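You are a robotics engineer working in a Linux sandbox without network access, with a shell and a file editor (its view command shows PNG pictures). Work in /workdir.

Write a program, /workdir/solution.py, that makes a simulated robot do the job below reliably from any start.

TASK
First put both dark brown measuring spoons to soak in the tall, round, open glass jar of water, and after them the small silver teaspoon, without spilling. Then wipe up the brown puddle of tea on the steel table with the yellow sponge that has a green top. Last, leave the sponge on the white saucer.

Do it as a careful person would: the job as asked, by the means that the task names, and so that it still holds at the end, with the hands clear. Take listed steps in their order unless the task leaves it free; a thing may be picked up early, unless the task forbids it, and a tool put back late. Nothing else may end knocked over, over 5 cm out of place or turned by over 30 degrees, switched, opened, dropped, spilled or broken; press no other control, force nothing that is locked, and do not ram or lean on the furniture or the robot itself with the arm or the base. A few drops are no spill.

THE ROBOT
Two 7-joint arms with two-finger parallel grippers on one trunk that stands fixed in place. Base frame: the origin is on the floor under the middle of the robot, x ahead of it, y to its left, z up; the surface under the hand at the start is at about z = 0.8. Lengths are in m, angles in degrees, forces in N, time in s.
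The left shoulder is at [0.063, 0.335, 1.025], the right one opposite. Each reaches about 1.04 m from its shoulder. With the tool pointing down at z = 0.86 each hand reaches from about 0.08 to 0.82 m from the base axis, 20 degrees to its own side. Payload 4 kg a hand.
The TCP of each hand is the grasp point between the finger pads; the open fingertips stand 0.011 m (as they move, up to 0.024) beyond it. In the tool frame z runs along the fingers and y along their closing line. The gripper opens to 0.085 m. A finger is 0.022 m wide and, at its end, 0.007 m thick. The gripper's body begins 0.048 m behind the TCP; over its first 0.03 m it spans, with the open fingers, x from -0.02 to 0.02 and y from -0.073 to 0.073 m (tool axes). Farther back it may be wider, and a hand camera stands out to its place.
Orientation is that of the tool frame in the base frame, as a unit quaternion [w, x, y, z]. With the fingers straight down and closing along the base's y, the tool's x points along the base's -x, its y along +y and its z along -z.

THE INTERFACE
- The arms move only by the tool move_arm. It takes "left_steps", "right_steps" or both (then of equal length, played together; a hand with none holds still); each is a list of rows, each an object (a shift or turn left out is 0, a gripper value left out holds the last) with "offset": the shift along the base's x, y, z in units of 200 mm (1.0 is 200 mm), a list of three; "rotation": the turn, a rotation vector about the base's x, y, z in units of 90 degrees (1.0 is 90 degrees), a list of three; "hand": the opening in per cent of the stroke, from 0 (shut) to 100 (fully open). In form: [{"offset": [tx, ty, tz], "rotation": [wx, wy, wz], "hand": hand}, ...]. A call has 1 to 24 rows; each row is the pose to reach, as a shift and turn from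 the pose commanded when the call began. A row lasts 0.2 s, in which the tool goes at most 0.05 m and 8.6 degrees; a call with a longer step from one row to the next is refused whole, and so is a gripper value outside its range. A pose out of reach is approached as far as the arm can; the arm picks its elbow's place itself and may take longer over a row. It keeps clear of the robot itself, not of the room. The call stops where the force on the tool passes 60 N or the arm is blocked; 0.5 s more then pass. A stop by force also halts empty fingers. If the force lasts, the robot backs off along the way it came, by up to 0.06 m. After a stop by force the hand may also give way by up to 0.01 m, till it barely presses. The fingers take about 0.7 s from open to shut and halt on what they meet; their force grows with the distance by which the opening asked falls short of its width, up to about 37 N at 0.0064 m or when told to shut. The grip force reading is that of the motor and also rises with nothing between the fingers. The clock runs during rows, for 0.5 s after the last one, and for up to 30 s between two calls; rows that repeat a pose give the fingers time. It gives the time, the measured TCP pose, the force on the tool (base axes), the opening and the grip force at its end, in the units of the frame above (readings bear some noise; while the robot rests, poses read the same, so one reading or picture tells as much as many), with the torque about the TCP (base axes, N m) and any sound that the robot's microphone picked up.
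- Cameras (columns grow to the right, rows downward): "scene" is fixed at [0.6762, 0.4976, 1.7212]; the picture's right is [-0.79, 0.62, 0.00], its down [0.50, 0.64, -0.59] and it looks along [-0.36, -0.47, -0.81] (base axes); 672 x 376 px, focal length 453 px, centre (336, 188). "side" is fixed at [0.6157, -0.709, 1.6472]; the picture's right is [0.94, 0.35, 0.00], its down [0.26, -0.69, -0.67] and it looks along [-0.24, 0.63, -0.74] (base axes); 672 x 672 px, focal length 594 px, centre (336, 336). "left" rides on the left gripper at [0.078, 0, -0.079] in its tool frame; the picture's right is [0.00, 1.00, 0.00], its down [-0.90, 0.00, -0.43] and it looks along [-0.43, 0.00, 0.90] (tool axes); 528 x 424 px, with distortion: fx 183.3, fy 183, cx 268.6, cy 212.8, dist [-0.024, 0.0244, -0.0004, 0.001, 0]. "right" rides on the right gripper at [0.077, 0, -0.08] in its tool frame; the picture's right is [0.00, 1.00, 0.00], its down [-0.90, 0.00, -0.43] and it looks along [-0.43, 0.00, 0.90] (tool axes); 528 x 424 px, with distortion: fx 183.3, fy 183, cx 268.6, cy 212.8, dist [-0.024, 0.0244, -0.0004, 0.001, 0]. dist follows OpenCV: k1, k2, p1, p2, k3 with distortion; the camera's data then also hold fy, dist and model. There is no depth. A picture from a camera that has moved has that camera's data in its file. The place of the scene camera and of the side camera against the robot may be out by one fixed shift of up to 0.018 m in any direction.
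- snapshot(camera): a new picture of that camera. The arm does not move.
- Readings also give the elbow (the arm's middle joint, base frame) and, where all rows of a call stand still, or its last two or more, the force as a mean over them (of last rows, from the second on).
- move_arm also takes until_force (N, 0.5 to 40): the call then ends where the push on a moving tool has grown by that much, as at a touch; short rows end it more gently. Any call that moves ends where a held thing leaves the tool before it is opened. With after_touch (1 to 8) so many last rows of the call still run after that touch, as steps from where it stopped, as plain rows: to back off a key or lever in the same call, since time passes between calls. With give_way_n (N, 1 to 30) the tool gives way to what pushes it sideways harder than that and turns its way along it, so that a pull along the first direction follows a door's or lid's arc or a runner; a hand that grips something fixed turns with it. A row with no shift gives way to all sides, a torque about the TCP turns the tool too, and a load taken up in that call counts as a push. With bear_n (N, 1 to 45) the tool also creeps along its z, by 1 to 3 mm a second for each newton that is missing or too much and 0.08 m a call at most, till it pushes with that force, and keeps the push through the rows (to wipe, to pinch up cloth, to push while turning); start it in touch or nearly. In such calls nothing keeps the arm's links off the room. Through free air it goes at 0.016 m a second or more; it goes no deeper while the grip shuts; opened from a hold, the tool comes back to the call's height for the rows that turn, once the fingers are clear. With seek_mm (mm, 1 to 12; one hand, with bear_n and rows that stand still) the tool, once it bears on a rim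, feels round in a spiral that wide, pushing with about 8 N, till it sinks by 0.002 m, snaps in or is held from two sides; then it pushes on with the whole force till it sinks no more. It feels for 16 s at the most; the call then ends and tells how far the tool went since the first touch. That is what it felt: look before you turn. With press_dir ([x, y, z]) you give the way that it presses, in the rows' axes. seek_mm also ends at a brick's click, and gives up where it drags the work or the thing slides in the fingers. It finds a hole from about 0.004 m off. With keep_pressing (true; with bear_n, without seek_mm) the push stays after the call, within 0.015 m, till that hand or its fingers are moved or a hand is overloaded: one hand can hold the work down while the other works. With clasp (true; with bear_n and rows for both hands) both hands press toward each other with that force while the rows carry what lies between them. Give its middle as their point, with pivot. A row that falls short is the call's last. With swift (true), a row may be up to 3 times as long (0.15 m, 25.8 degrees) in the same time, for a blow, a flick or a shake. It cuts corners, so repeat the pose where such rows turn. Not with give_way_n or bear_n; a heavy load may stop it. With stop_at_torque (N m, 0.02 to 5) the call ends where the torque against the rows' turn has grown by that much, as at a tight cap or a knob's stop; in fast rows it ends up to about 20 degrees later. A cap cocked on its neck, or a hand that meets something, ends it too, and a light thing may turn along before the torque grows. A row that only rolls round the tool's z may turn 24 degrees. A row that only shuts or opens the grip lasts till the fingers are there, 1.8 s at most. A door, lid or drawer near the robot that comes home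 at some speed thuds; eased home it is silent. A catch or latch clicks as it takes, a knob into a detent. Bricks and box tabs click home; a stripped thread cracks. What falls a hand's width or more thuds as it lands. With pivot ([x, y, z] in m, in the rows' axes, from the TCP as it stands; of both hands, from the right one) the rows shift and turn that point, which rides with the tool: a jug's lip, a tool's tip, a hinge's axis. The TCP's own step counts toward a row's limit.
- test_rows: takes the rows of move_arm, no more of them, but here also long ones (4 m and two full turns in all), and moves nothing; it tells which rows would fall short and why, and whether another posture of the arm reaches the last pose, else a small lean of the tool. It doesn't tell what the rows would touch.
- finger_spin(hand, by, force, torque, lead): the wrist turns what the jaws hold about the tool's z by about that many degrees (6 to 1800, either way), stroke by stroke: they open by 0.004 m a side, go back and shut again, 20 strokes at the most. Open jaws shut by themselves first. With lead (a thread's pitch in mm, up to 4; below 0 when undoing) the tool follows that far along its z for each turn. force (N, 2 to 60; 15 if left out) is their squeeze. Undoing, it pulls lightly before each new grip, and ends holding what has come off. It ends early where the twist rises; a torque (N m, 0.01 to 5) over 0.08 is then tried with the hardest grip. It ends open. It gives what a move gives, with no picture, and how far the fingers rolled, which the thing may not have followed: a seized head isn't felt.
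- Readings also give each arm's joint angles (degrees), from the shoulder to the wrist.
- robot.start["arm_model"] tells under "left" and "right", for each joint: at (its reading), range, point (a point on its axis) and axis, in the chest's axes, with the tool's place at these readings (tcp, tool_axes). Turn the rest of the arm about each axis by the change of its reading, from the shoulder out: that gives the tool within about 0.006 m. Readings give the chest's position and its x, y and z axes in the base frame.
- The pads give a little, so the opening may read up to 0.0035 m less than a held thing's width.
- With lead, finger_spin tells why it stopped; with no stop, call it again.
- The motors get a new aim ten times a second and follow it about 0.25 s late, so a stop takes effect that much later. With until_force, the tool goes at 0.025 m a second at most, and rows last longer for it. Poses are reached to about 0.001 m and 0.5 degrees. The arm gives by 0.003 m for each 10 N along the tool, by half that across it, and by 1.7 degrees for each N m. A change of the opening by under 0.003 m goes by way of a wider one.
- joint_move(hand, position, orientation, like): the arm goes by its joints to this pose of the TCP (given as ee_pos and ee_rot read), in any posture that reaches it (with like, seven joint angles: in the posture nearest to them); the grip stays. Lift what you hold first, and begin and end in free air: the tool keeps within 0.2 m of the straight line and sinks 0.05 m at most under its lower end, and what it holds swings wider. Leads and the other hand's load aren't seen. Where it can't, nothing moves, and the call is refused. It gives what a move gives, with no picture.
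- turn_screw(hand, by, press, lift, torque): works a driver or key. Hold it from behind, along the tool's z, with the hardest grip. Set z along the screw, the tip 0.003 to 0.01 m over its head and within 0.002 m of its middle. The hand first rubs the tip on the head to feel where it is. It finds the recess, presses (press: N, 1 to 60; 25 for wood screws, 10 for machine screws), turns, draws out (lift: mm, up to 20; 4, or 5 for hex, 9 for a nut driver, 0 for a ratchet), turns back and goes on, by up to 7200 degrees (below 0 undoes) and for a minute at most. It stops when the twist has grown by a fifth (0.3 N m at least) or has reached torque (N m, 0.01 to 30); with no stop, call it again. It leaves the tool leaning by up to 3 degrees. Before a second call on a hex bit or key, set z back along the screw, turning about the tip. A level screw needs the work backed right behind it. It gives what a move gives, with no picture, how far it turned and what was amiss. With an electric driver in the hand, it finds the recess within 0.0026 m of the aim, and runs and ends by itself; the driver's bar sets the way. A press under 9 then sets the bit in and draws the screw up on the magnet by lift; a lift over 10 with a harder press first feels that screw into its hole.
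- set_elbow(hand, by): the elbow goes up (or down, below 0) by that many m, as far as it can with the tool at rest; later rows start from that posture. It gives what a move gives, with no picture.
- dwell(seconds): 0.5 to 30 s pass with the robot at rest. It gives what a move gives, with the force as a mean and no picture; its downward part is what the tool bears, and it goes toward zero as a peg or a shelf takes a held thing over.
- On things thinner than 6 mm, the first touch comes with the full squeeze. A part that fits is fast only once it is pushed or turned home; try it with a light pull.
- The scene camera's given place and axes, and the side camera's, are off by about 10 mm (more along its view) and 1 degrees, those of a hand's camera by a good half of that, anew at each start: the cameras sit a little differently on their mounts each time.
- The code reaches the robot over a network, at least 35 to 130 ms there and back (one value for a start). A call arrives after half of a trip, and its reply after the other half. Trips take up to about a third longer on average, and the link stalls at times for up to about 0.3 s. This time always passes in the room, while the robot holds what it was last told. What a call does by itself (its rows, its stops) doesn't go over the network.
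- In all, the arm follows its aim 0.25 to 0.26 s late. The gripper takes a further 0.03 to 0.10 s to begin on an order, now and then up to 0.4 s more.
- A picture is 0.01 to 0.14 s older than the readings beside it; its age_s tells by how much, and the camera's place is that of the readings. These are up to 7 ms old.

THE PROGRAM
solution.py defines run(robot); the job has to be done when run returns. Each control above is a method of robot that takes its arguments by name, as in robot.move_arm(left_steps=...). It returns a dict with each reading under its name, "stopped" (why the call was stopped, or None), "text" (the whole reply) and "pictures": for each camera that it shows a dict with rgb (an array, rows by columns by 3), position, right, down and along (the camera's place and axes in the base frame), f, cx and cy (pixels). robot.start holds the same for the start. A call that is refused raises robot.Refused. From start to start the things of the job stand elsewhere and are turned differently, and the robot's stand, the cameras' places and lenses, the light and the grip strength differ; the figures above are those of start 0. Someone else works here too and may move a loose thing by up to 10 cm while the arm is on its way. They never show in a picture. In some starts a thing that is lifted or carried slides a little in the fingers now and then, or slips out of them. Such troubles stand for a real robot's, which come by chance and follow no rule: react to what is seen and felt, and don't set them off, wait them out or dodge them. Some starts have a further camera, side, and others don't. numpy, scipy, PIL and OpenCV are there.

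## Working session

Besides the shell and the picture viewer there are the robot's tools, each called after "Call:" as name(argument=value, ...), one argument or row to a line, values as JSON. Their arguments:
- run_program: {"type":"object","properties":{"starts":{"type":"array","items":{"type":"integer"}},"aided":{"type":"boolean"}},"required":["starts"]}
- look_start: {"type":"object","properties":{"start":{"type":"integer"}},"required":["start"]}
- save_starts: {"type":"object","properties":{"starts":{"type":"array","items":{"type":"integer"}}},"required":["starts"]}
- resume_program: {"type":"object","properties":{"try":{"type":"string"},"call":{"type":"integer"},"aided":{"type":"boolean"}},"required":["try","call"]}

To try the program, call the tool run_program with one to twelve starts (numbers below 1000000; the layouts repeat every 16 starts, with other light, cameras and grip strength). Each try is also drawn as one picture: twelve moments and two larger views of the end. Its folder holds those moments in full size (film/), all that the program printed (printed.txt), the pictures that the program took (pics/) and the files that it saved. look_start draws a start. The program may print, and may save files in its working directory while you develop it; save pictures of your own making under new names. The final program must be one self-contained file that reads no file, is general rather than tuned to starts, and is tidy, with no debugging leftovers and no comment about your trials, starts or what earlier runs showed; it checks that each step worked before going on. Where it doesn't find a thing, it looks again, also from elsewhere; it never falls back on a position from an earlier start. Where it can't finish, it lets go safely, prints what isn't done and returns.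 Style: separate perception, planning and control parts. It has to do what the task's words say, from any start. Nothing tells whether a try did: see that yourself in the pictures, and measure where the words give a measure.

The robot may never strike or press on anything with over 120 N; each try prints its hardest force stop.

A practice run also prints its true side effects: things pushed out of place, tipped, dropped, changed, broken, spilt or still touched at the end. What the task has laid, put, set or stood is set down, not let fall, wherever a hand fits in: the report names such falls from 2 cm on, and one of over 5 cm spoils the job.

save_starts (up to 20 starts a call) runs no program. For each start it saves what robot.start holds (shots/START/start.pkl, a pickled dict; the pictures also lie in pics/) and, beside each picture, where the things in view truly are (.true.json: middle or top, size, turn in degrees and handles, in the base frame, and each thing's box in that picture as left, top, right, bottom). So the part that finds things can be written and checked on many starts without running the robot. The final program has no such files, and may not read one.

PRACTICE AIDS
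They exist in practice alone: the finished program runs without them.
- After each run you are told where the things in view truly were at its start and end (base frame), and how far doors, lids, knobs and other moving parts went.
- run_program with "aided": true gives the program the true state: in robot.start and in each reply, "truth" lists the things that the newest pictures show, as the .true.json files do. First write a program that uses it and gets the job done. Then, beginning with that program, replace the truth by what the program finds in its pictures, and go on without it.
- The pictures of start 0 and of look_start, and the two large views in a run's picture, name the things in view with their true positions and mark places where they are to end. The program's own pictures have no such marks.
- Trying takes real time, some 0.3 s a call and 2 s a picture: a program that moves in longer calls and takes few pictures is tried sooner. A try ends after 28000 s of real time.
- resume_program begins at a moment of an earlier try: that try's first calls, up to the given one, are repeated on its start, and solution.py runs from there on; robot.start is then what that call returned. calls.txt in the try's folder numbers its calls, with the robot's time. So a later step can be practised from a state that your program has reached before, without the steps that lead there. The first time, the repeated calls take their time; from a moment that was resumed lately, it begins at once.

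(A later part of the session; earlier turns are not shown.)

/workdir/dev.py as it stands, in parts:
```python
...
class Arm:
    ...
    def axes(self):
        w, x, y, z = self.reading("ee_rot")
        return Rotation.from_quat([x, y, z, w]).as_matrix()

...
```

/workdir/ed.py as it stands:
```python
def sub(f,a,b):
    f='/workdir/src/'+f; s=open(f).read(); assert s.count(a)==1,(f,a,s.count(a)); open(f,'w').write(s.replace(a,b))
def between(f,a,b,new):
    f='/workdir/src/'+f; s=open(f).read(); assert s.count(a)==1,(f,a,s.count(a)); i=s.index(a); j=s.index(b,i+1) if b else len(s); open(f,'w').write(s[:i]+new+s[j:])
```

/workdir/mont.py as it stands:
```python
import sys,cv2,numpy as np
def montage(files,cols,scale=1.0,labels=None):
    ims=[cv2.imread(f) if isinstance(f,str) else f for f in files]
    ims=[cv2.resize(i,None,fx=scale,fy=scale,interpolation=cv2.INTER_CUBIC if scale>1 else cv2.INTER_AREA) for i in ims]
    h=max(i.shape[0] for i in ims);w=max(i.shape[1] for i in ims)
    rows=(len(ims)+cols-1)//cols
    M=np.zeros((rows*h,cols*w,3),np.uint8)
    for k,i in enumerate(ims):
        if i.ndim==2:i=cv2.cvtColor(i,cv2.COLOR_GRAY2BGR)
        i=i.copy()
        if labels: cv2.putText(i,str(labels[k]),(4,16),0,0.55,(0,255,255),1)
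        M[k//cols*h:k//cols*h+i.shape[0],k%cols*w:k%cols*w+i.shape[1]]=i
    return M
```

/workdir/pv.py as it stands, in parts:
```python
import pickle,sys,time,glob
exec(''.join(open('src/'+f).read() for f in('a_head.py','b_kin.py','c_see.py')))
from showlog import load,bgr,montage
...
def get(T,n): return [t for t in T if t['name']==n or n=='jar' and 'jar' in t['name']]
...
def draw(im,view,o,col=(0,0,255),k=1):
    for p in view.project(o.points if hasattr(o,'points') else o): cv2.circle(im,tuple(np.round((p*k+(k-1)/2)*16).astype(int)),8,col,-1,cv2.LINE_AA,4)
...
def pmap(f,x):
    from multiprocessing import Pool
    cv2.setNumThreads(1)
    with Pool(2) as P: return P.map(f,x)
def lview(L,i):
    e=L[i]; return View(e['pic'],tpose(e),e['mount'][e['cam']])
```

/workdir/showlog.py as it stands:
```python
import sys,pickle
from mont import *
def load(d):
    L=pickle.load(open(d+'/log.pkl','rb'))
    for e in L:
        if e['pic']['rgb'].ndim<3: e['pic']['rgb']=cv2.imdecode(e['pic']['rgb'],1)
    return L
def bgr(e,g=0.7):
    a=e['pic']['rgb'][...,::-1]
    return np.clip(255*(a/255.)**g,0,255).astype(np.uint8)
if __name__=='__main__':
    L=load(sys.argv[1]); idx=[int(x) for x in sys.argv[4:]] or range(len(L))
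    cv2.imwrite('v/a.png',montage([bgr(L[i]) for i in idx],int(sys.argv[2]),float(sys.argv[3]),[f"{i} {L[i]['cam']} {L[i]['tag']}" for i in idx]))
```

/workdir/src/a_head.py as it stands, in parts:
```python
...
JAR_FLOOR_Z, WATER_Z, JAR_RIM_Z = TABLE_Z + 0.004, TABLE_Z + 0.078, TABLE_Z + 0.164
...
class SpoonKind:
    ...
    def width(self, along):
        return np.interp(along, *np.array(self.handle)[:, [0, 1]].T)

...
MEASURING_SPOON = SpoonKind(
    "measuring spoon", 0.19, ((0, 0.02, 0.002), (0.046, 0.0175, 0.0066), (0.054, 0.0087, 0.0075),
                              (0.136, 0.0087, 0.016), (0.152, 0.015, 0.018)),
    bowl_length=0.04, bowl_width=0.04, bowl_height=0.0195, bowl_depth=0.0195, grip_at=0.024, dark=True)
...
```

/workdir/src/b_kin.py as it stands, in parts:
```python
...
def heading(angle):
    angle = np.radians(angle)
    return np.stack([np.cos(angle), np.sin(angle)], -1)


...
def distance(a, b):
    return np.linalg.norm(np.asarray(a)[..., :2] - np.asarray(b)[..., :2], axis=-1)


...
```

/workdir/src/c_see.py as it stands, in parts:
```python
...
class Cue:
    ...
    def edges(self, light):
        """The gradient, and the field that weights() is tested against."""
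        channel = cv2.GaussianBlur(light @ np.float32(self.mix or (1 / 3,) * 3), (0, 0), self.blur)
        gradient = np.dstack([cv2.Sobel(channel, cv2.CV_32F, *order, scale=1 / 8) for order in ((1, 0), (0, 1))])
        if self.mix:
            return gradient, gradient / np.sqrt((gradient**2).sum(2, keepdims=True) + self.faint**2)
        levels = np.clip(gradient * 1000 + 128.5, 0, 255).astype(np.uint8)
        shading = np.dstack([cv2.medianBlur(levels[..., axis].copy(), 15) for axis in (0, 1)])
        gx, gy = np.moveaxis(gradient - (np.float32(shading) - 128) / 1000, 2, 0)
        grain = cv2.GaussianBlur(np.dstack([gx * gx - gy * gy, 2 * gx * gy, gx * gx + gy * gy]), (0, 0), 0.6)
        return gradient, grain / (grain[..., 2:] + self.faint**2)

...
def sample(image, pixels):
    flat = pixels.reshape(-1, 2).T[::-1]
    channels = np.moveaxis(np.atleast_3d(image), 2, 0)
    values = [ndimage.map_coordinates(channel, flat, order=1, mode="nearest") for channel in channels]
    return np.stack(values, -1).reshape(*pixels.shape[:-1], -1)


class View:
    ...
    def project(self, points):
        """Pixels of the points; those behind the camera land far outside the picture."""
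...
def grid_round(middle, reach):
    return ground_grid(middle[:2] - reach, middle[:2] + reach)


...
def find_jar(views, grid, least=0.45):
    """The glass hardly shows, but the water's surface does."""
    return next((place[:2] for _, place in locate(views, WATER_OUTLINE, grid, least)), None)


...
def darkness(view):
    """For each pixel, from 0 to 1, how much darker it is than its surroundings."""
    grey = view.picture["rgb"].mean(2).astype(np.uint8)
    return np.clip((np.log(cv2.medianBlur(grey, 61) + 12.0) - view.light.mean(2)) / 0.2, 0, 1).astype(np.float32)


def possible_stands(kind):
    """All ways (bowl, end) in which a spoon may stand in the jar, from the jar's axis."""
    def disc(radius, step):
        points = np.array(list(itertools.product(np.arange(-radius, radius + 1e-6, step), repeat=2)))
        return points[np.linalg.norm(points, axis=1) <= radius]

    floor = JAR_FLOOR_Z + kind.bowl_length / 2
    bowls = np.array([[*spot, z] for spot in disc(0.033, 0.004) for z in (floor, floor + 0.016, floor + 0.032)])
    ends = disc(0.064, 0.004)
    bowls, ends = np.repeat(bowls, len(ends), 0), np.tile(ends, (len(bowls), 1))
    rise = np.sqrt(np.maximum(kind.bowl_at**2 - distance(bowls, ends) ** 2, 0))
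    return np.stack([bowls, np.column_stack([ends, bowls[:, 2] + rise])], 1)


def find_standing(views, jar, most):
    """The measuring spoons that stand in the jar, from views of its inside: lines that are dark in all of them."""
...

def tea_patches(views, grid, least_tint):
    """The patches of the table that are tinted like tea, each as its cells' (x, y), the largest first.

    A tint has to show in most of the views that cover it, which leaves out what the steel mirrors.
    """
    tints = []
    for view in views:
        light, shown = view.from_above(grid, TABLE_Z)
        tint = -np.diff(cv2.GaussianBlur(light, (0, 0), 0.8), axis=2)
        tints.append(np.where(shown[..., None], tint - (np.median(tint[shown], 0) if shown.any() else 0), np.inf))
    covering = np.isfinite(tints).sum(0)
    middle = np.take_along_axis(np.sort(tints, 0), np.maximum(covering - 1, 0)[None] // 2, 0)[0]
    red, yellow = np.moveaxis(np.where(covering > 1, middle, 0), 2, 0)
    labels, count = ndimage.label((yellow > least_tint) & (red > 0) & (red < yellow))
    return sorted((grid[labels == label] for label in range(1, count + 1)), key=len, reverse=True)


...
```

View /workdir/runs/013_start3/film.png

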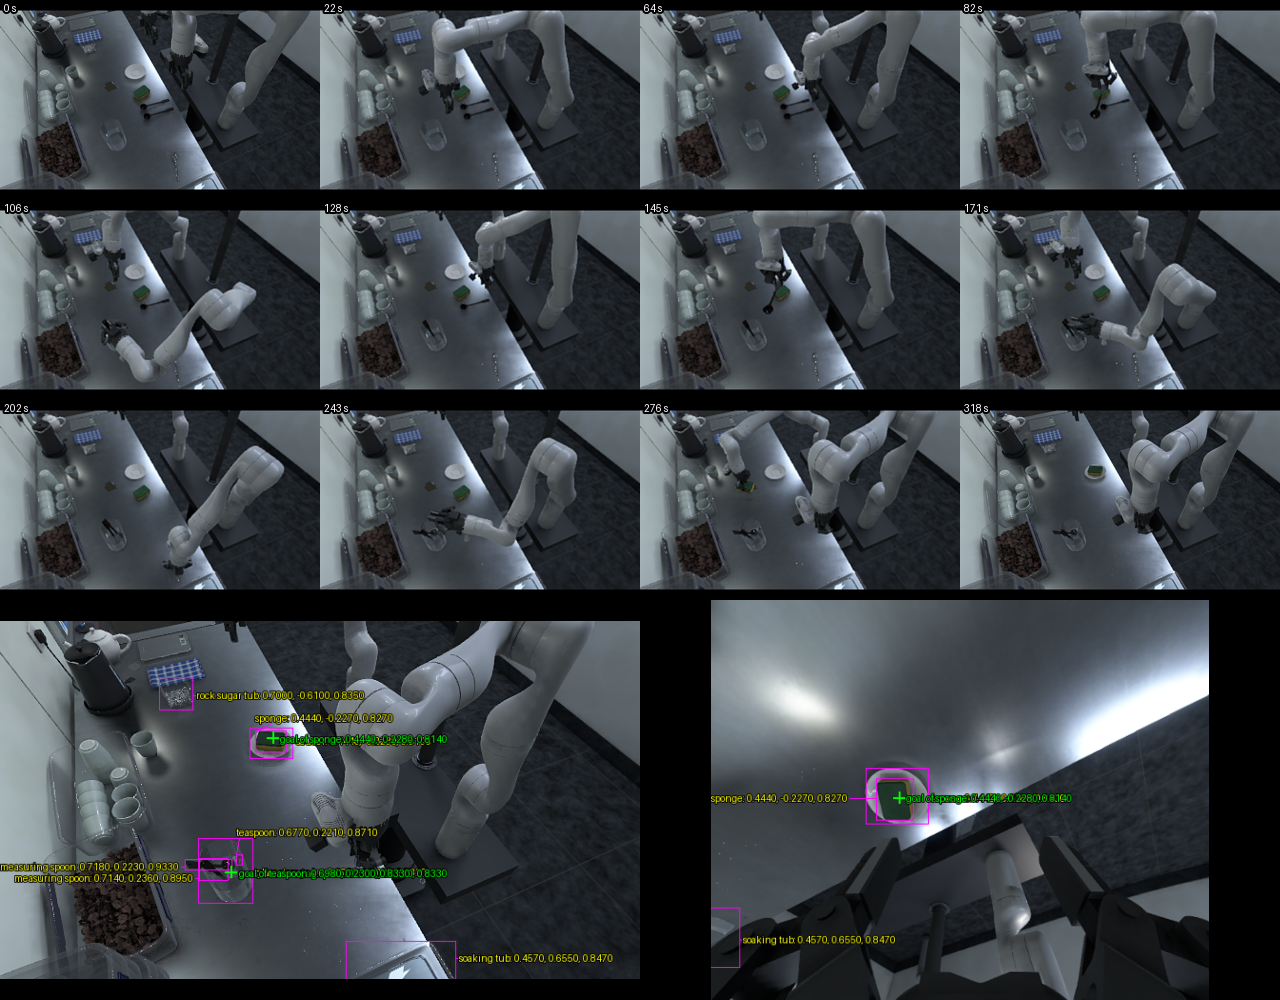

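```bash
cd /workdir && cat > t6.py <<'EOF'
import sys,glob,numpy as np
from showlog import load
np.set_printoptions(precision=3,suppress=True,linewidth=200)
for d in sorted(sum((glob.glob(a) for a in sys.argv[1:]),[])):
    L=load(d); print(d); last=None
    for i,e in enumerate(L):
        T=e.get('truth') or []
        jar=[t for t in T if 'jar' in t['name']]
        if not jar: continue
        j=np.array(jar[0]['centre'])
        sp=[(t['name'][:4],np.round(np.array(t['centre'])-[*j[:2],0],3).tolist(),t.get('yaw'),t.get('tilt')) for t in T if 'spoon' in t['name'] and np.hypot(*(np.array(t['centre'])-j)[:2])<0.08]
        if sp and sp!=last: print('  ',i,e['tag'][:12],j[:2],sp)
        last=sp
EOF
python t6.py runs/013_start1 runs/013_start3; python - <<'EOF'
import sys; sys.path.insert(0,'/workdir')
from showlog import load
L=load('/workdir/runs/013_start3')
print([t for t in L[35]['truth'] if 'spoon' in t['name'] or 'jar' in t['name']])
EOF
python showlog.py runs/013_start3 3 0.8 25 26 27 28 32 33 34 35
```

```text
runs/013_start1
   13 jar_has_move [ 0.502 -0.013] [('meas', [-0.003, -0.016, 1.108], 100.0, 71)]
   15 jar_has_move [ 0.502 -0.013] [('meas', [0.0, -0.005, 1.101], 101.0, 68)]
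   17 jar_has_move [ 0.502 -0.013] [('meas', [0.0, -0.006, 0.91], 100.0, 69)]
   18 look_from_bo [ 0.502 -0.013] [('meas', [0.001, -0.009, 0.886], 101.0, 61)]
   22 jar_has_move [ 0.502 -0.013] [('meas', [0.001, -0.009, 0.886], 101.0, 61), ('meas', [-0.033, -0.029, 1.114], 72.0, 82)]
   24 jar_has_move [ 0.502 -0.013] [('meas', [0.001, -0.009, 0.886], 101.0, 61), ('meas', [-0.03, -0.027, 1.109], 68.0, 81)]
   26 jar_has_move [ 0.502 -0.013] [('meas', [0.001, -0.009, 0.886], 101.0, 61), ('meas', [-0.032, -0.029, 0.926], 71.0, 81)]
   27 look_from_bo [ 0.502 -0.013] [('meas', [0.001, -0.009, 0.886], 101.0, 61), ('meas', [-0.032, -0.03, 0.918], 72.0, 80)]
   31 jar_has_move [ 0.502 -0.013] [('meas', [0.001, -0.009, 0.886], 101.0, 61), ('meas', [-0.032, -0.03, 0.918], 72.0, 80), ('teas', [0.026, -0.005, 1.078], 100.0, 73)]
   33 jar_has_move [ 0.502 -0.013] [('meas', [0.001, -0.009, 0.886], 101.0, 61), ('meas', [-0.032, -0.03, 0.918], 72.0, 80), ('teas', [0.027, -0.006, 0.967], 99.0, 73)]
   34 look_from_bo [ 0.502 -0.013] [('meas', [0.001, -0.009, 0.886], 101.0, 61), ('meas', [-0.032, -0.029, 0.918], 72.0, 80), ('teas', [-0.004, -0.015, 0.868], 18.0, 97)]
runs/013_start3
   13 jar_has_move [0.695 0.229] [('meas', [-0.003, -0.01, 1.104], 112.0, 69)]
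   15 jar_has_move [0.695 0.229] [('meas', [0.007, -0.007, 1.102], 112.0, 68)]
   17 jar_has_move [0.695 0.229] [('meas', [0.008, -0.006, 0.905], 111.0, 68)]
   18 look_from_bo [0.695 0.229] [('meas', [0.008, -0.008, 0.886], 110.0, 61)]
   22 jar_has_move [0.695 0.229] [('meas', [0.008, -0.008, 0.886], 110.0, 61), ('meas', [-0.008, -0.018, 1.109], 139.0, 82)]
   24 jar_has_move [0.695 0.229] [('meas', [0.008, -0.008, 0.886], 110.0, 61), ('meas', [-0.012, -0.016, 1.108], 140.0, 78)]
   26 jar_has_move [0.695 0.229] [('meas', [0.008, -0.008, 0.886], 110.0, 61), ('meas', [-0.011, -0.017, 0.913], 138.0, 79)]
   27 look_from_bo [0.695 0.229] [('meas', [0.009, -0.009, 0.886], 111.0, 61), ('meas', [-0.003, -0.022, 0.891], 139.0, 69)]
   31 jar_has_move [0.695 0.229] [('meas', [0.009, -0.009, 0.886], 111.0, 61), ('meas', [-0.003, -0.022, 0.891], 139.0, 69), ('teas', [-0.025, 0.002, 1.082], 132.0, 85)]
   33 jar_has_move [0.695 0.229] [('meas', [0.009, -0.009, 0.886], 111.0, 61), ('meas', [-0.003, -0.022, 0.891], 139.0, 69), ('teas', [-0.024, 0.002, 0.964], 132.0, 85)]
   34 look_from_bo [0.698 0.23 ] [('meas', [0.016, 0.006, 0.895], 170.0, 83), ('meas', [0.02, -0.007, 0.933], -146.0, 117), ('teas', [-0.021, -0.009, 0.871], -10.0, 107)]
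[{'name': 'measuring spoon', 'centre': [0.714, 0.236, 0.895], 'size': [0.19, 0.039, 0.022], 'yaw': 170.0, 'tilt': 83, 'foot_top_z': [0.798, 0.992]}, {'name': 'glass storage jar', 'centre': [0.698, 0.23, 0.882], 'size': [0.1, 0.1, 0.164], 'yaw': 53.0, 'tilt': 0, 'foot_top_z': [0.8, 0.964]}, {'name': 'measuring spoon', 'centre': [0.718, 0.223, 0.933], 'size': [0.19, 0.039, 0.022], 'yaw': -146.0, 'tilt': 117, 'foot_top_z': [0.842, 1.023]}, {'name': 'teaspoon', 'centre': [0.677, 0.221, 0.871], 'size': [0.14, 0.029, 0.014], 'yaw': -10.0, 'tilt': 107, 'foot_top_z': [0.801, 0.94], 'handles': [[0.669, 0.222, 0.888]]}]
```

View /workdir/v/a.png

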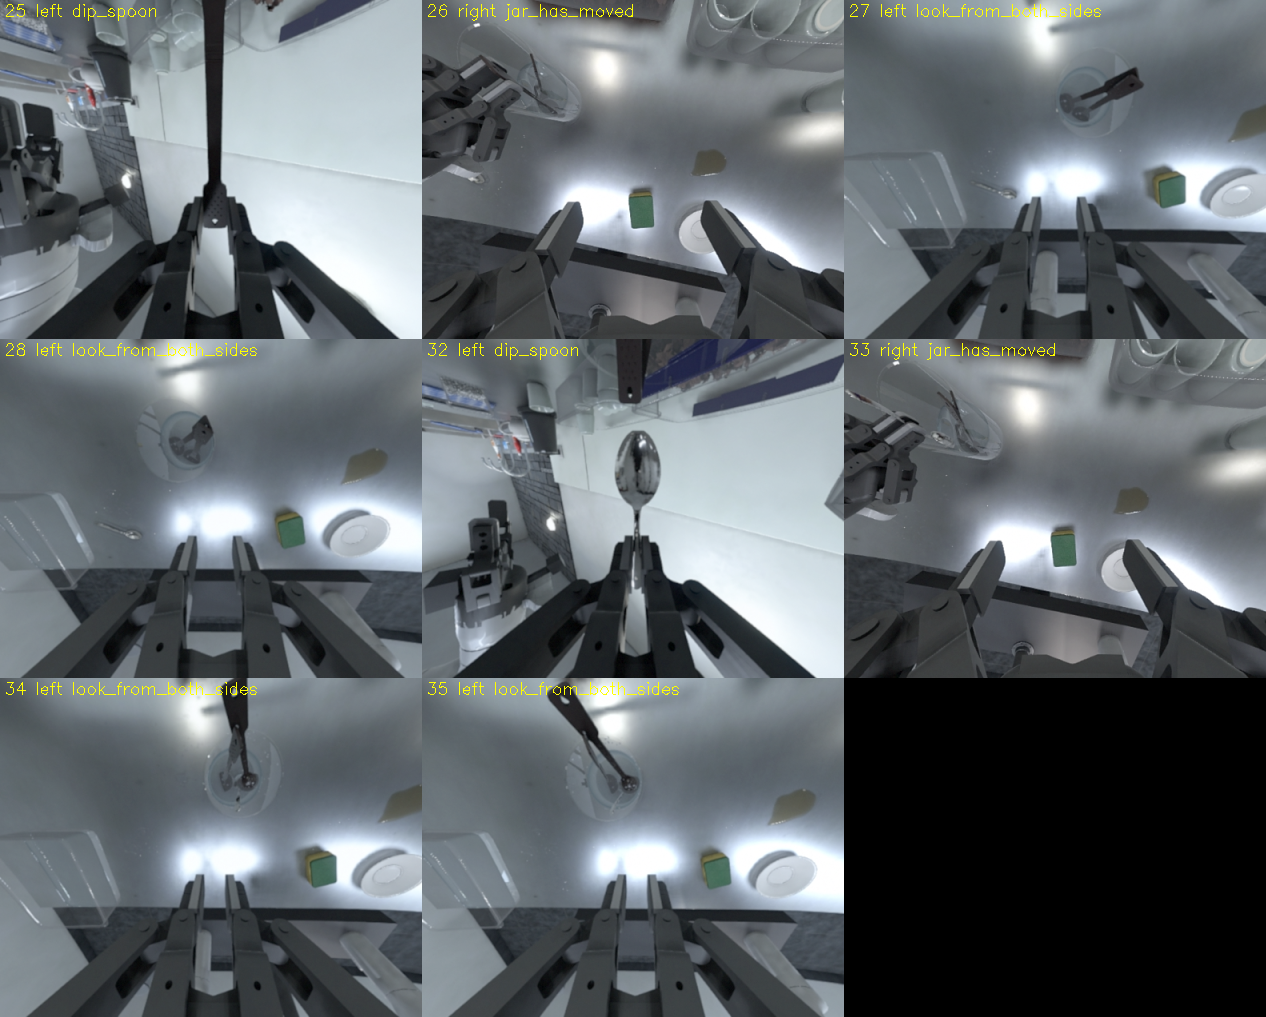

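```bash
cd /workdir && ls runs runs/012_start4 | head -60; cat > mkstand.py <<'EOF'
import glob,pickle,numpy as np,cv2
from showlog import load
out=[]
for d in sorted(glob.glob('runs/0*')):
    try: L=load(d)
    except Exception as e: continue
    for i in range(len(L)-1):
        a,b=L[i],L[i+1]
        if a['cam']==b['cam']=='left' and a.get('tag')==b.get('tag')=='look_from_both_sides' and a.get('truth') and a.get('mount'):
            for e in(a,b): e['pic']={**e['pic'],'rgb':cv2.imencode('.png',e['pic']['rgb'])[1]}
            out.append((d,i,a,b))
print(len(out),sorted(set(o[0] for o in out)))
pickle.dump(out,open('stand.pkl','wb'))
EOF
python mkstand.py; ls -la stand.pkl
```

```text
runs:
002_start0
003_start0
004_start7
005_start3
006_start3
007_start0
007_start1
007_start10
007_start11
007_start2
007_start3
007_start4
007_start5
007_start6
007_start7
007_start8
007_start9
008_start0
008_start1
008_start14
008_start7
009_start0
009_start1
009_start4
009_start7
010_start0
010_start1
010_start3
010_start7
011_start3
012_start11
012_start2
012_start4
012_start7
013_start0
013_start1
013_start2
013_start3
013_start5
013_start6
013_start8
013_start9

runs/012_start4:
calls.txt
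dbg.txt
film
film.png
log.pkl
pics
printed.txt
solution.py
36 ['runs/012_start11', 'runs/012_start2', 'runs/012_start4', 'runs/012_start7', 'runs/013_start0', 'runs/013_start1', 'runs/013_start2', 'runs/013_start3', 'runs/013_start5', 'runs/013_start6', 'runs/013_start8', 'runs/013_start9']
-rw-r--r-- 1 agent agent 19645977 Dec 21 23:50 stand.pkl
```

```bash
cd /workdir && cat > t7.py <<'EOF'
from pv import *
S=pickle.load(open('stand.pkl','rb'))
def dec(e): return {**e,'pic':{**e['pic'],'rgb':cv2.imdecode(e['pic']['rgb'],1)}}
def true_stands(e):
    T=e['truth']; j=np.array(get(T,'jar')[0]['centre'])*[1,1,0]; out=[]
    for t in T:
        if t['name']=='measuring spoon' and distance(t['centre'],j)<0.08:
            c=np.array(t['centre'])-j; d=np.array([*(np.cos(np.radians(t['tilt']))*heading(t['yaw'])),-np.sin(np.radians(t['tilt']))])
            out.append(np.array([c+0.075*d,c-0.095*d]))
    return j[:2],out
def one(k):
    d,i,a,b=S[k]; a,b=dec(a),dec(b); V=[lview([a,b],x) for x in(0,1)]
    j,T=true_stands(a); jar=find_jar(V,grid_round(j,0.17)); t=time.process_time()
    F=find_standing(V,jar,2); t=time.process_time()-t
    errs=min(([(np.linalg.norm(T[x][0]-F[p][0]),np.linalg.norm(T[x][1]-F[p][1])) for x,p in zip(range(len(T)),perm)] for perm in itertools.permutations(range(len(F)))),key=lambda e:np.sum(e)) if F else []
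    return k,d,i,len(T),len(F),np.array(errs)*1000,t,T,F,distance(jar,j)
if __name__=='__main__':
    R=pmap(one,range(len(S)))
    for k,d,i,nt,nf,e,t,T,F,je in R: print(k,d[5:],i,nt,nf,np.round(e).tolist(),f'{t:.1f}s jar {je*1000:.1f}', 'rimr',[round(float(distance(s[0]+(s[1]-s[0])*(0.964-s[0][2])/(s[1][2]-s[0][2]),(0,0))),3) for s in T],'bowl',[(round(float(distance(s[0],(0,0))),3),round(s[0][2],3)) for s in T])
    E=np.vstack([r[5] for r in R if len(r[5])]); print('mean',E.mean(0),'n>15',(E>15).sum(0),'count wrong',sum(r[3]!=r[4] for r in R))
EOF
time python t7.py | sed 's/np.float64//g'
```

```text
0 012_start11 18 1 1 [[7.0, 23.0]] 2.5s jar 0.1 rimr [0.053] bowl [(0.027, (0.82))]
1 012_start11 27 2 2 [[8.0, 20.0], [23.0, 26.0]] 2.4s jar 0.1 rimr [0.053, 0.012] bowl [(0.025, (0.82)), (0.009, (0.819))]
2 012_start11 36 2 2 [[8.0, 11.0], [45.0, 29.0]] 2.7s jar 0.5 rimr [0.041, 0.031] bowl [(0.021, (0.819)), (0.008, (0.819))]
3 012_start2 16 1 1 [[4.0, 16.0]] 2.6s jar 0.2 rimr [0.053] bowl [(0.027, (0.82))]
4 012_start2 25 2 2 [[7.0, 48.0], [5.0, 13.0]] 2.9s jar 0.4 rimr [0.053, 0.048] bowl [(0.027, (0.82)), (0.022, (0.821))]
5 012_start2 43 2 2 [[9.0, 8.0], [9.0, 13.0]] 2.6s jar 0.1 rimr [0.052, 0.051] bowl [(0.027, (0.82)), (0.022, (0.823))]
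6 012_start4 18 1 1 [[21.0, 27.0]] 2.5s jar 0.1 rimr [0.053] bowl [(0.025, (0.82))]
7 012_start4 25 2 2 [[21.0, 27.0], [17.0, 17.0]] 2.6s jar 0.5 rimr [0.053, 0.048] bowl [(0.025, (0.82)), (0.024, (0.822))]
8 012_start4 32 2 2 [[20.0, 27.0], [52.0, 28.0]] 2.6s jar 0.1 rimr [0.054, 0.033] bowl [(0.026, (0.82)), (0.033, (0.826))]
9 012_start7 18 1 1 [[4.0, 19.0]] 3.0s jar 0.6 rimr [0.053] bowl [(0.027, (0.82))]
10 012_start7 27 2 2 [[5.0, 12.0], [8.0, 13.0]] 2.5s jar 0.2 rimr [0.055, 0.051] bowl [(0.026, (0.82)), (0.021, (0.821))]
11 012_start7 34 2 2 [[6.0, 22.0], [11.0, 8.0]] 2.5s jar 0.4 rimr [0.055, 0.052] bowl [(0.026, (0.82)), (0.023, (0.821))]
12 013_start0 18 1 1 [[5.0, 22.0]] 2.6s jar 0.1 rimr [0.053] bowl [(0.027, (0.82))]
13 013_start0 27 2 2 [[11.0, 20.0], [50.0, 38.0]] 2.4s jar 0.4 rimr [0.053, 0.042] bowl [(0.027, (0.82)), (0.023, (0.819))]
14 013_start0 36 2 2 [[23.0, 32.0], [47.0, 38.0]] 2.7s jar 0.4 rimr [0.027, 0.042] bowl [(0.01, (0.817)), (0.024, (0.819))]
15 013_start1 18 1 1 [[20.0, 25.0]] 2.5s jar 0.7 rimr [0.052] bowl [(0.027, (0.82))]
16 013_start1 27 2 2 [[20.0, 25.0], [16.0, 29.0]] 2.4s jar 0.4 rimr [0.052, 0.051] bowl [(0.027, (0.82)), (0.033, (0.844))]
17 013_start1 34 2 2 [[20.0, 29.0], [12.0, 33.0]] 2.5s jar 0.4 rimr [0.052, 0.05] bowl [(0.027, (0.82)), (0.033, (0.844))]
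18 013_start2 16 1 1 [[20.0, 26.0]] 2.4s jar 0.6 rimr [0.053] bowl [(0.027, (0.82))]
19 013_start2 25 2 2 [[26.0, 28.0], [10.0, 30.0]] 2.6s jar 0.2 rimr [0.026, 0.036] bowl [(0.023, (0.818)), (0.008, (0.822))]
20 013_start2 34 2 2 [[30.0, 33.0], [20.0, 25.0]] 2.7s jar 0.2 rimr [0.027, 0.034] bowl [(0.026, (0.819)), (0.01, (0.823))]
21 013_start3 18 1 1 [[6.0, 22.0]] 2.5s jar 0.6 rimr [0.054] bowl [(0.027, (0.82))]
22 013_start3 27 2 2 [[20.0, 57.0], [13.0, 38.0]] 2.9s jar 0.4 rimr [0.055, 0.044] bowl [(0.025, (0.82)), (0.024, (0.821))]
23 013_start3 34 2 2 [[21.0, 12.0], [66.0, 81.0]] 2.7s jar 0.3 rimr [0.025, 0.017] bowl [(0.01, (0.821)), (0.05, (0.866))]
24 013_start5 16 1 1 [[21.0, 29.0]] 2.8s jar 0.1 rimr [0.054] bowl [(0.027, (0.819))]
25 013_start5 29 2 2 [[7.0, 59.0], [35.0, 29.0]] 2.6s jar 0.7 rimr [0.053, 0.05] bowl [(0.025, (0.821)), (0.019, (0.821))]
26 013_start5 36 2 2 [[19.0, 30.0], [4.0, 21.0]] 2.5s jar 0.1 rimr [0.053, 0.05] bowl [(0.025, (0.821)), (0.02, (0.821))]
27 013_start6 18 1 1 [[20.0, 28.0]] 3.0s jar 0.5 rimr [0.054] bowl [(0.026, (0.82))]
28 013_start6 27 2 2 [[41.0, 23.0], [8.0, 72.0]] 2.7s jar 0.4 rimr [0.054, 0.033] bowl [(0.026, (0.82)), (0.032, (0.827))]
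29 013_start6 36 2 2 [[48.0, 27.0], [29.0, 82.0]] 2.7s jar 0.4 rimr [0.054, 0.034] bowl [(0.026, (0.82)), (0.032, (0.827))]
30 013_start8 18 1 1 [[5.0, 19.0]] 2.6s jar 0.4 rimr [0.053] bowl [(0.027, (0.82))]
31 013_start8 25 2 2 [[30.0, 39.0], [27.0, 48.0]] 2.6s jar 0.1 rimr [0.053, 0.047] bowl [(0.027, (0.82)), (0.027, (0.82))]
32 013_start8 32 2 2 [[20.0, 18.0], [9.0, 52.0]] 2.3s jar 0.7 rimr [0.018, 0.05] bowl [(0.012, (0.819)), (0.027, (0.82))]
33 013_start9 18 1 1 [[21.0, 25.0]] 2.3s jar 0.3 rimr [0.05] bowl [(0.024, (0.82))]
34 013_start9 27 2 2 [[9.0, 16.0], [13.0, 11.0]] 2.6s jar 0.7 rimr [0.054, 0.047] bowl [(0.026, (0.82)), (0.028, (0.821))]
35 013_start9 34 2 2 [[9.0, 16.0], [8.0, 11.0]] 2.7s jar 0.2 rimr [0.054, 0.046] bowl [(0.026, (0.82)), (0.028, (0.821))]
mean [18.794 28.441] n>15 [32 50] count wrong 0
real	1m5.052s
user	1m46.142s
sys	0m4.593s
```

```bash
cd /workdir && cat > t8.py <<'EOF'
from t7 import *
def crop(k,F=None,dark=False):
    d,i,a,b=S[k]; a,b=dec(a),dec(b); V=[lview([a,b],x) for x in(0,1)]; j,T=true_stands(a); out=[]
    for e,v in zip((a,b),V):
        K=3; im=big(e,K) if not dark else cv2.resize(cv2.cvtColor((255-255*darkness(v)).astype(np.uint8),8),None,fx=K,fy=K)
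        for s in T: draw(im,v,np.linspace(*s,12)+[*j,0],(0,255,0),K)
        for s in F or []: draw(im,v,np.linspace(*s,30)+[*j,0],(0,0,255),K)
        c=np.clip(np.round(v.project(np.array([*j,0.92]))*K).astype(int),150,None); out.append(im[c[1]-150:c[1]+150,c[0]-150:c[0]+150])
    return out
if __name__=='__main__':
    ks=[int(x) for x in sys.argv[1:]]
    cv2.imwrite('v/a.png',montage(sum((crop(k)+crop(k,dark=True) for k in ks),[]),4,1.0,[str(k) for k in ks for _ in range(4)]))
EOF
python t8.py 0 22 25 28
```

```text
(no output)
```

View /workdir/v/a.png

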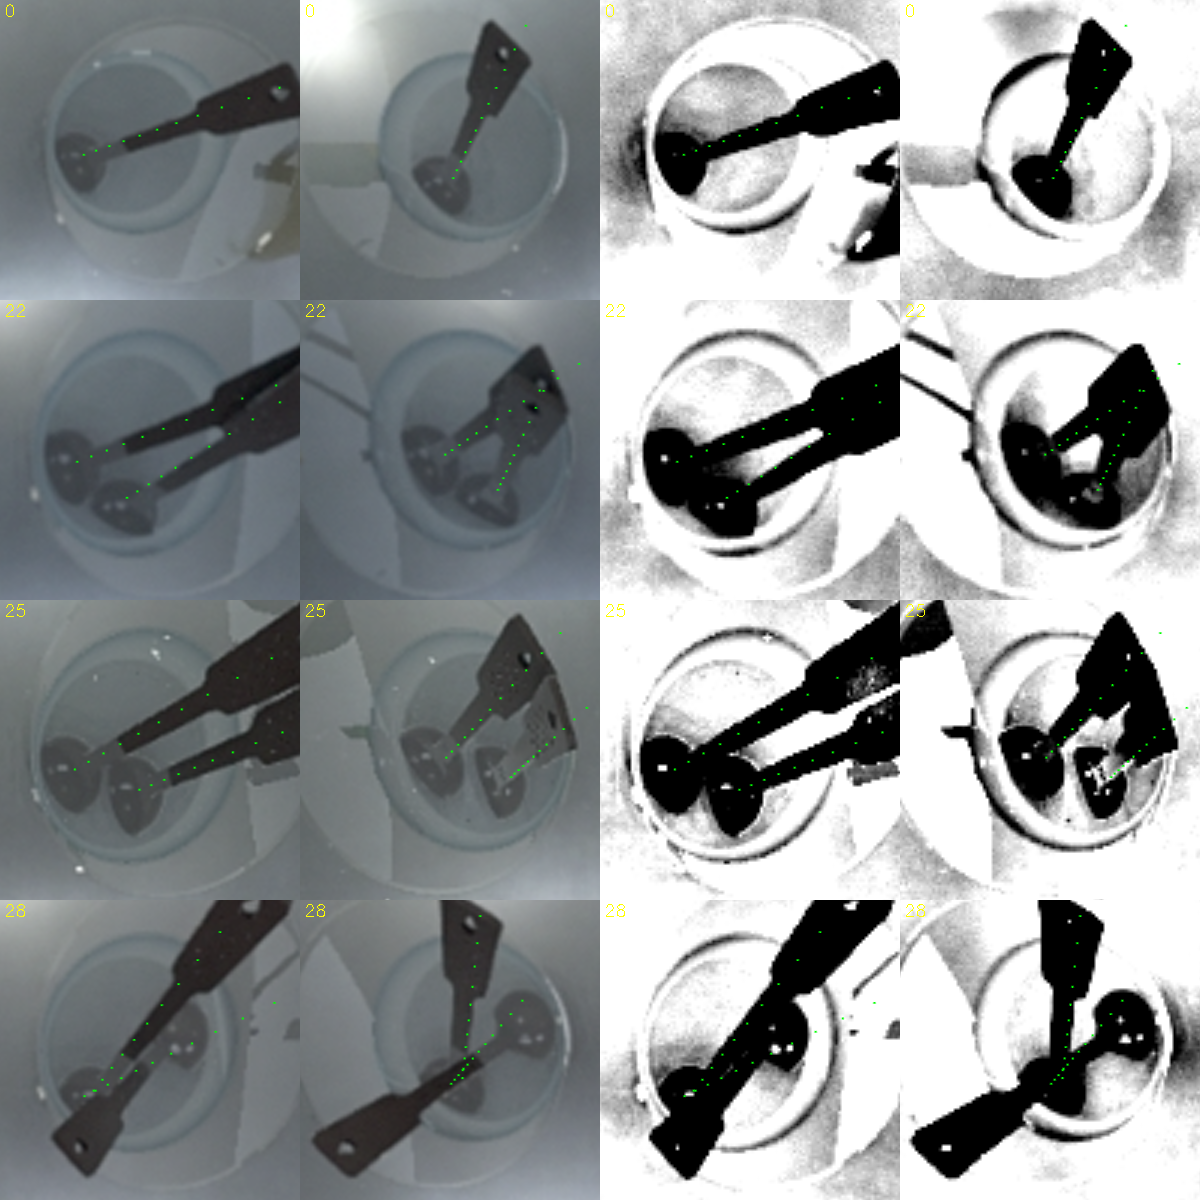

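```bash
cd /workdir && cp src/c_see.py /tmp/c_see_old.py && python - <<'EOF'
from ed import *
between('c_see.py','def possible_stands','def tea_patches','''def possible_stands():
    """All ways (bowl, end) in which a measuring spoon may stand in the jar, from the jar's axis."""
    def disc(radius, step):
        points = np.array(list(itertools.product(np.arange(-radius, radius + 1e-6, step), repeat=2)))
        return points[np.linalg.norm(points, axis=1) <= radius]

    floor = JAR_FLOOR_Z + MEASURING_SPOON.bowl_length / 2 - 0.003
    bowls = np.array([[*spot, z] for spot in disc(0.036, 0.004) for z in (floor, floor + 0.022, floor + 0.044)])
    ends = disc(0.072, 0.004)
    bowls, ends = np.repeat(bowls, len(ends), 0), np.tile(ends, (len(bowls), 1))
    rise = np.sqrt(MEASURING_SPOON.bowl_at**2 - distance(bowls, ends) ** 2)
    return np.stack([bowls, np.column_stack([ends, bowls[:, 2] + rise])], 1)


def standing_spheres(standing):
    """Centres and radii of balls that together make up the measuring spoons in the jar."""
    kind = MEASURING_SPOON
    along = np.append(np.arange(0.006, kind.handle[-1][0], 0.006), kind.bowl_at)
    radii = np.append(kind.width(along[:-1]) / 2, kind.bowl_width / 2)
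    centres = [end + np.outer(along / kind.bowl_at, bowl - end) for bowl, end in standing]
    return np.reshape(centres, (-1, 3)), np.tile(radii, len(standing))


def silhouette(view, stand):
    """The pixels that a standing measuring spoon covers, however it is rolled."""
    centres, radii = standing_spheres([stand])
    sizes = 0.85 * radii * view.focal[0] / ((centres - view.position) @ view.axes[:, 2])
    mask = np.zeros(view.light.shape[:2], np.uint8)
    for x, y, size in np.round(16 * np.column_stack([view.project(centres), sizes])).astype(int).tolist():
        cv2.circle(mask, (x, y), size, 1, -1, shift=4)
    return mask


def find_standing(views, jar):
    """The one or two measuring spoons in the jar whose silhouettes best explain what is dark in the views."""
    darks, stands = [darkness(view) for view in views], possible_stands()
    for share, (view, dark) in itertools.product(np.linspace(0, 0.9, 10), zip(views, darks)):
        points = stands[:, 0] + share * (stands[:, 1] - stands[:, 0]) + [*jar, 0]
        stands = stands[sample(cv2.dilate(dark, np.ones((3, 3))), view.project(points))[:, 0] > 0.6]
    if not len(stands):
        return []
    N.append(len(stands))
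    stands = np.random.default_rng(0).permutation(stands)[:1500]
    covered = np.array([[silhouette(view, stand + [*jar, 0])[::2, ::2] for view in views] for stand in stands], bool)
    used = covered.any(0)
    covered, worth = np.float32(covered[:, used]), np.array(darks)[:, ::2, ::2][used] - 0.6
    shared = (covered * worth) @ covered.T
    alone = shared.diagonal()
    together = alone[:, None] + alone - shared
    pair = np.unravel_index(together.argmax(), together.shape)
    N.append((alone.max(), together.max()))
    return [stands[index] for index in (pair if together.max() > 1.3 * alone.max() else [alone.argmax()])]


''')
EOF
cat > t9.py <<'EOF'
from t7 import *
from t8 import crop
import pv
def one(k):
    d,i,a,b=S[k]; a,b=dec(a),dec(b); V=[lview([a,b],x) for x in(0,1)]
    j,T=true_stands(a); pv.N=[]; t=time.process_time()
    F=find_standing(V,j); return k,len(T),F,pv.N,time.process_time()-t
if __name__=='__main__':
    R=pmap(one,range(len(S))); pickle.dump(R,open('/tmp/R.pkl','wb'))
    for k,n,F,N,t in R: print(k,n,len(F),N,f'{t:.1f}',np.round(np.array(F)*1000).astype(int).reshape(len(F),-1).tolist())
EOF
time python t9.py | sed 's/np.float32//g'
```

```text
0 1 1 [1266, ((155.64899), (163.13358))] 3.6 [[-12, 28, 821, 24, -40, 973]]
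1 2 1 [5927, ((152.24072), (182.73424))] 7.1 [[-8, 28, 821, 24, -36, 975]]
2 2 2 [7343, ((130.0777), (182.08719))] 6.8 [[8, 20, 821, 28, 20, 990], [-4, 24, 821, 20, -36, 978]]
3 1 1 [1307, ((181.56496), (199.55939))] 4.6 [[-24, 12, 821, 36, -28, 975]]
4 2 2 [8452, ((183.56049), (336.37558))] 6.7 [[-24, 16, 821, 36, -28, 974], [16, 8, 821, 44, -12, 987]]
5 2 2 [6831, ((180.35649), (332.1167))] 6.4 [[8, 20, 821, 48, 0, 985], [-20, 16, 821, 36, -28, 975]]
6 1 1 [1198, ((180.68767), (206.17969))] 4.1 [[-12, 24, 821, 8, -44, 976]]
7 2 2 [7044, ((173.6813), (330.97232))] 7.1 [[-12, 28, 821, 8, -52, 970], [20, 0, 821, 24, -40, 986]]
8 2 2 [13914, ((174.24945), (327.16528))] 6.7 [[32, -8, 821, -28, 40, 973], [-8, 28, 821, 8, -48, 972]]
9 1 1 [896, ((185.53906), (206.69572))] 3.3 [[-24, 20, 821, 36, -24, 974]]
10 2 2 [5023, ((173.69664), (344.2308))] 6.2 [[-16, -12, 821, 32, -40, 982], [-20, 20, 821, 44, -24, 972]]
11 2 2 [8211, ((198.42021), (376.0708))] 6.2 [[-20, 20, 821, 40, -20, 975], [-20, -12, 821, 32, -40, 980]]
12 1 1 [1070, ((236.73651), (270.8131))] 3.8 [[-24, 16, 821, 36, -28, 974]]
13 2 2 [8913, ((213.2233), (348.7356))] 6.8 [[-20, 16, 821, 36, -32, 974], [4, 28, 821, -24, -32, 978]]
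14 2 2 [9244, ((145.4932), (259.3478))] 7.4 [[-24, 16, 821, 32, -32, 974], [12, 32, 821, -32, -28, 974]]
15 1 1 [1385, ((151.55937), (175.1413))] 4.4 [[-4, 28, 821, 8, -44, 975]]
16 2 2 [4912, ((146.58743), (217.31339))] 5.8 [[-8, 32, 821, 8, -44, 972], [-28, -16, 843, -28, -36, 1012]]
17 2 2 [6903, ((143.78365), (223.71967))] 6.0 [[-4, 28, 821, 8, -48, 973], [-28, -16, 843, -28, -32, 1012]]
18 1 1 [1263, ((189.98526), (204.8981))] 4.9 [[-24, 16, 821, 36, -28, 974]]
19 2 2 [3455, ((134.71136), (199.57431))] 6.7 [[4, 8, 821, 28, -16, 988], [-24, -16, 821, 32, -12, 981]]
20 2 2 [4155, ((109.229485), (146.0799))] 6.9 [[-28, -12, 821, 28, -24, 981], [8, 0, 821, 28, -16, 989]]
21 1 1 [2124, ((197.04494), (229.23715))] 3.8 [[-8, 28, 821, 20, -40, 974]]
22 2 2 [12057, ((192.89896), (316.2033))] 4.9 [[-24, -8, 821, 16, -44, 982], [-12, 28, 821, 24, -44, 971]]
23 2 1 [5616, ((446.99948), (508.3702))] 5.3 [[-4, -24, 865, 68, 20, 1013]]
24 1 1 [1831, ((195.50664), (220.70135))] 5.2 [[-12, 28, 821, 20, -44, 972]]
25 2 2 [8646, ((184.70583), (319.72495))] 6.6 [[-12, -16, 821, 8, -44, 987], [-4, 16, 821, 28, -36, 980]]
26 2 2 [19212, ((179.4009), (328.08972))] 5.2 [[-24, -8, 821, 12, -44, 983], [-8, 32, 821, 28, -36, 973]]
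27 1 1 [1056, ((201.51334), (227.18365))] 2.6 [[-24, 16, 821, 44, -20, 973]]
28 2 2 [8662, ((195.18263), (313.2816))] 5.4 [[-20, 16, 821, 40, -20, 976], [8, -24, 821, -28, 32, 977]]
29 2 2 [10348, ((162.95221), (287.7659))] 6.3 [[-16, 12, 821, 40, -24, 977], [8, -32, 821, -36, 32, 972]]
30 1 1 [1345, ((172.1835), (190.31215))] 3.7 [[-28, 4, 821, 44, -16, 974]]
31 2 2 [12084, ((151.13065), (275.6863))] 5.7 [[-28, 12, 821, 44, -20, 972], [0, 28, 821, -12, -44, 975]]
32 2 2 [13997, ((136.22185), (187.79335))] 6.1 [[-24, 8, 821, -24, -36, 985], [0, 28, 821, -24, -40, 975]]
33 1 1 [1182, ((229.99074), (244.22842))] 3.3 [[-24, 12, 821, 44, -16, 974]]
34 2 2 [3963, ((223.21722), (368.91388))] 5.4 [[-4, -24, 821, 36, -28, 986], [-24, 16, 821, 48, -16, 972]]
35 2 2 [8915, ((206.95712), (340.50864))] 6.0 [[-24, 16, 821, 44, -16, 973], [-4, -24, 821, 36, -28, 986]]
real	1m48.469s
user	2m51.359s
sys	0m28.501s
```

```bash
cd /workdir && cat > t10.py <<'EOF'
from t7 import *
R=pickle.load(open('/tmp/R.pkl','rb'))
def crop(k):
    d,i,a,b=S[k]; a,b=dec(a),dec(b); V=[lview([a,b],x) for x in(0,1)]; j,T=true_stands(a); out=[]
    for e,v in zip((a,b),V):
        K=1.6; im=big(e,K)
        for s,col in zip(R[k][2],((0,0,255),(0,255,255))): draw(im,v,np.linspace(*s,40)+[*j,0],col,K)
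        c=np.clip(np.round(v.project(np.array([*j,0.93]))*K).astype(int),90,None); out.append(im[c[1]-90:c[1]+90,c[0]-90:c[0]+90])
    return out
ks=[int(x) for x in sys.argv[1:]] or [r[0] for r in R if r[1]==2]
cv2.imwrite('v/a.png',montage(sum((crop(k) for k in ks),[]),8,1.0,[str(k) for k in ks for _ in range(2)]))
EOF
python t10.py
```

```text
(no output)
```

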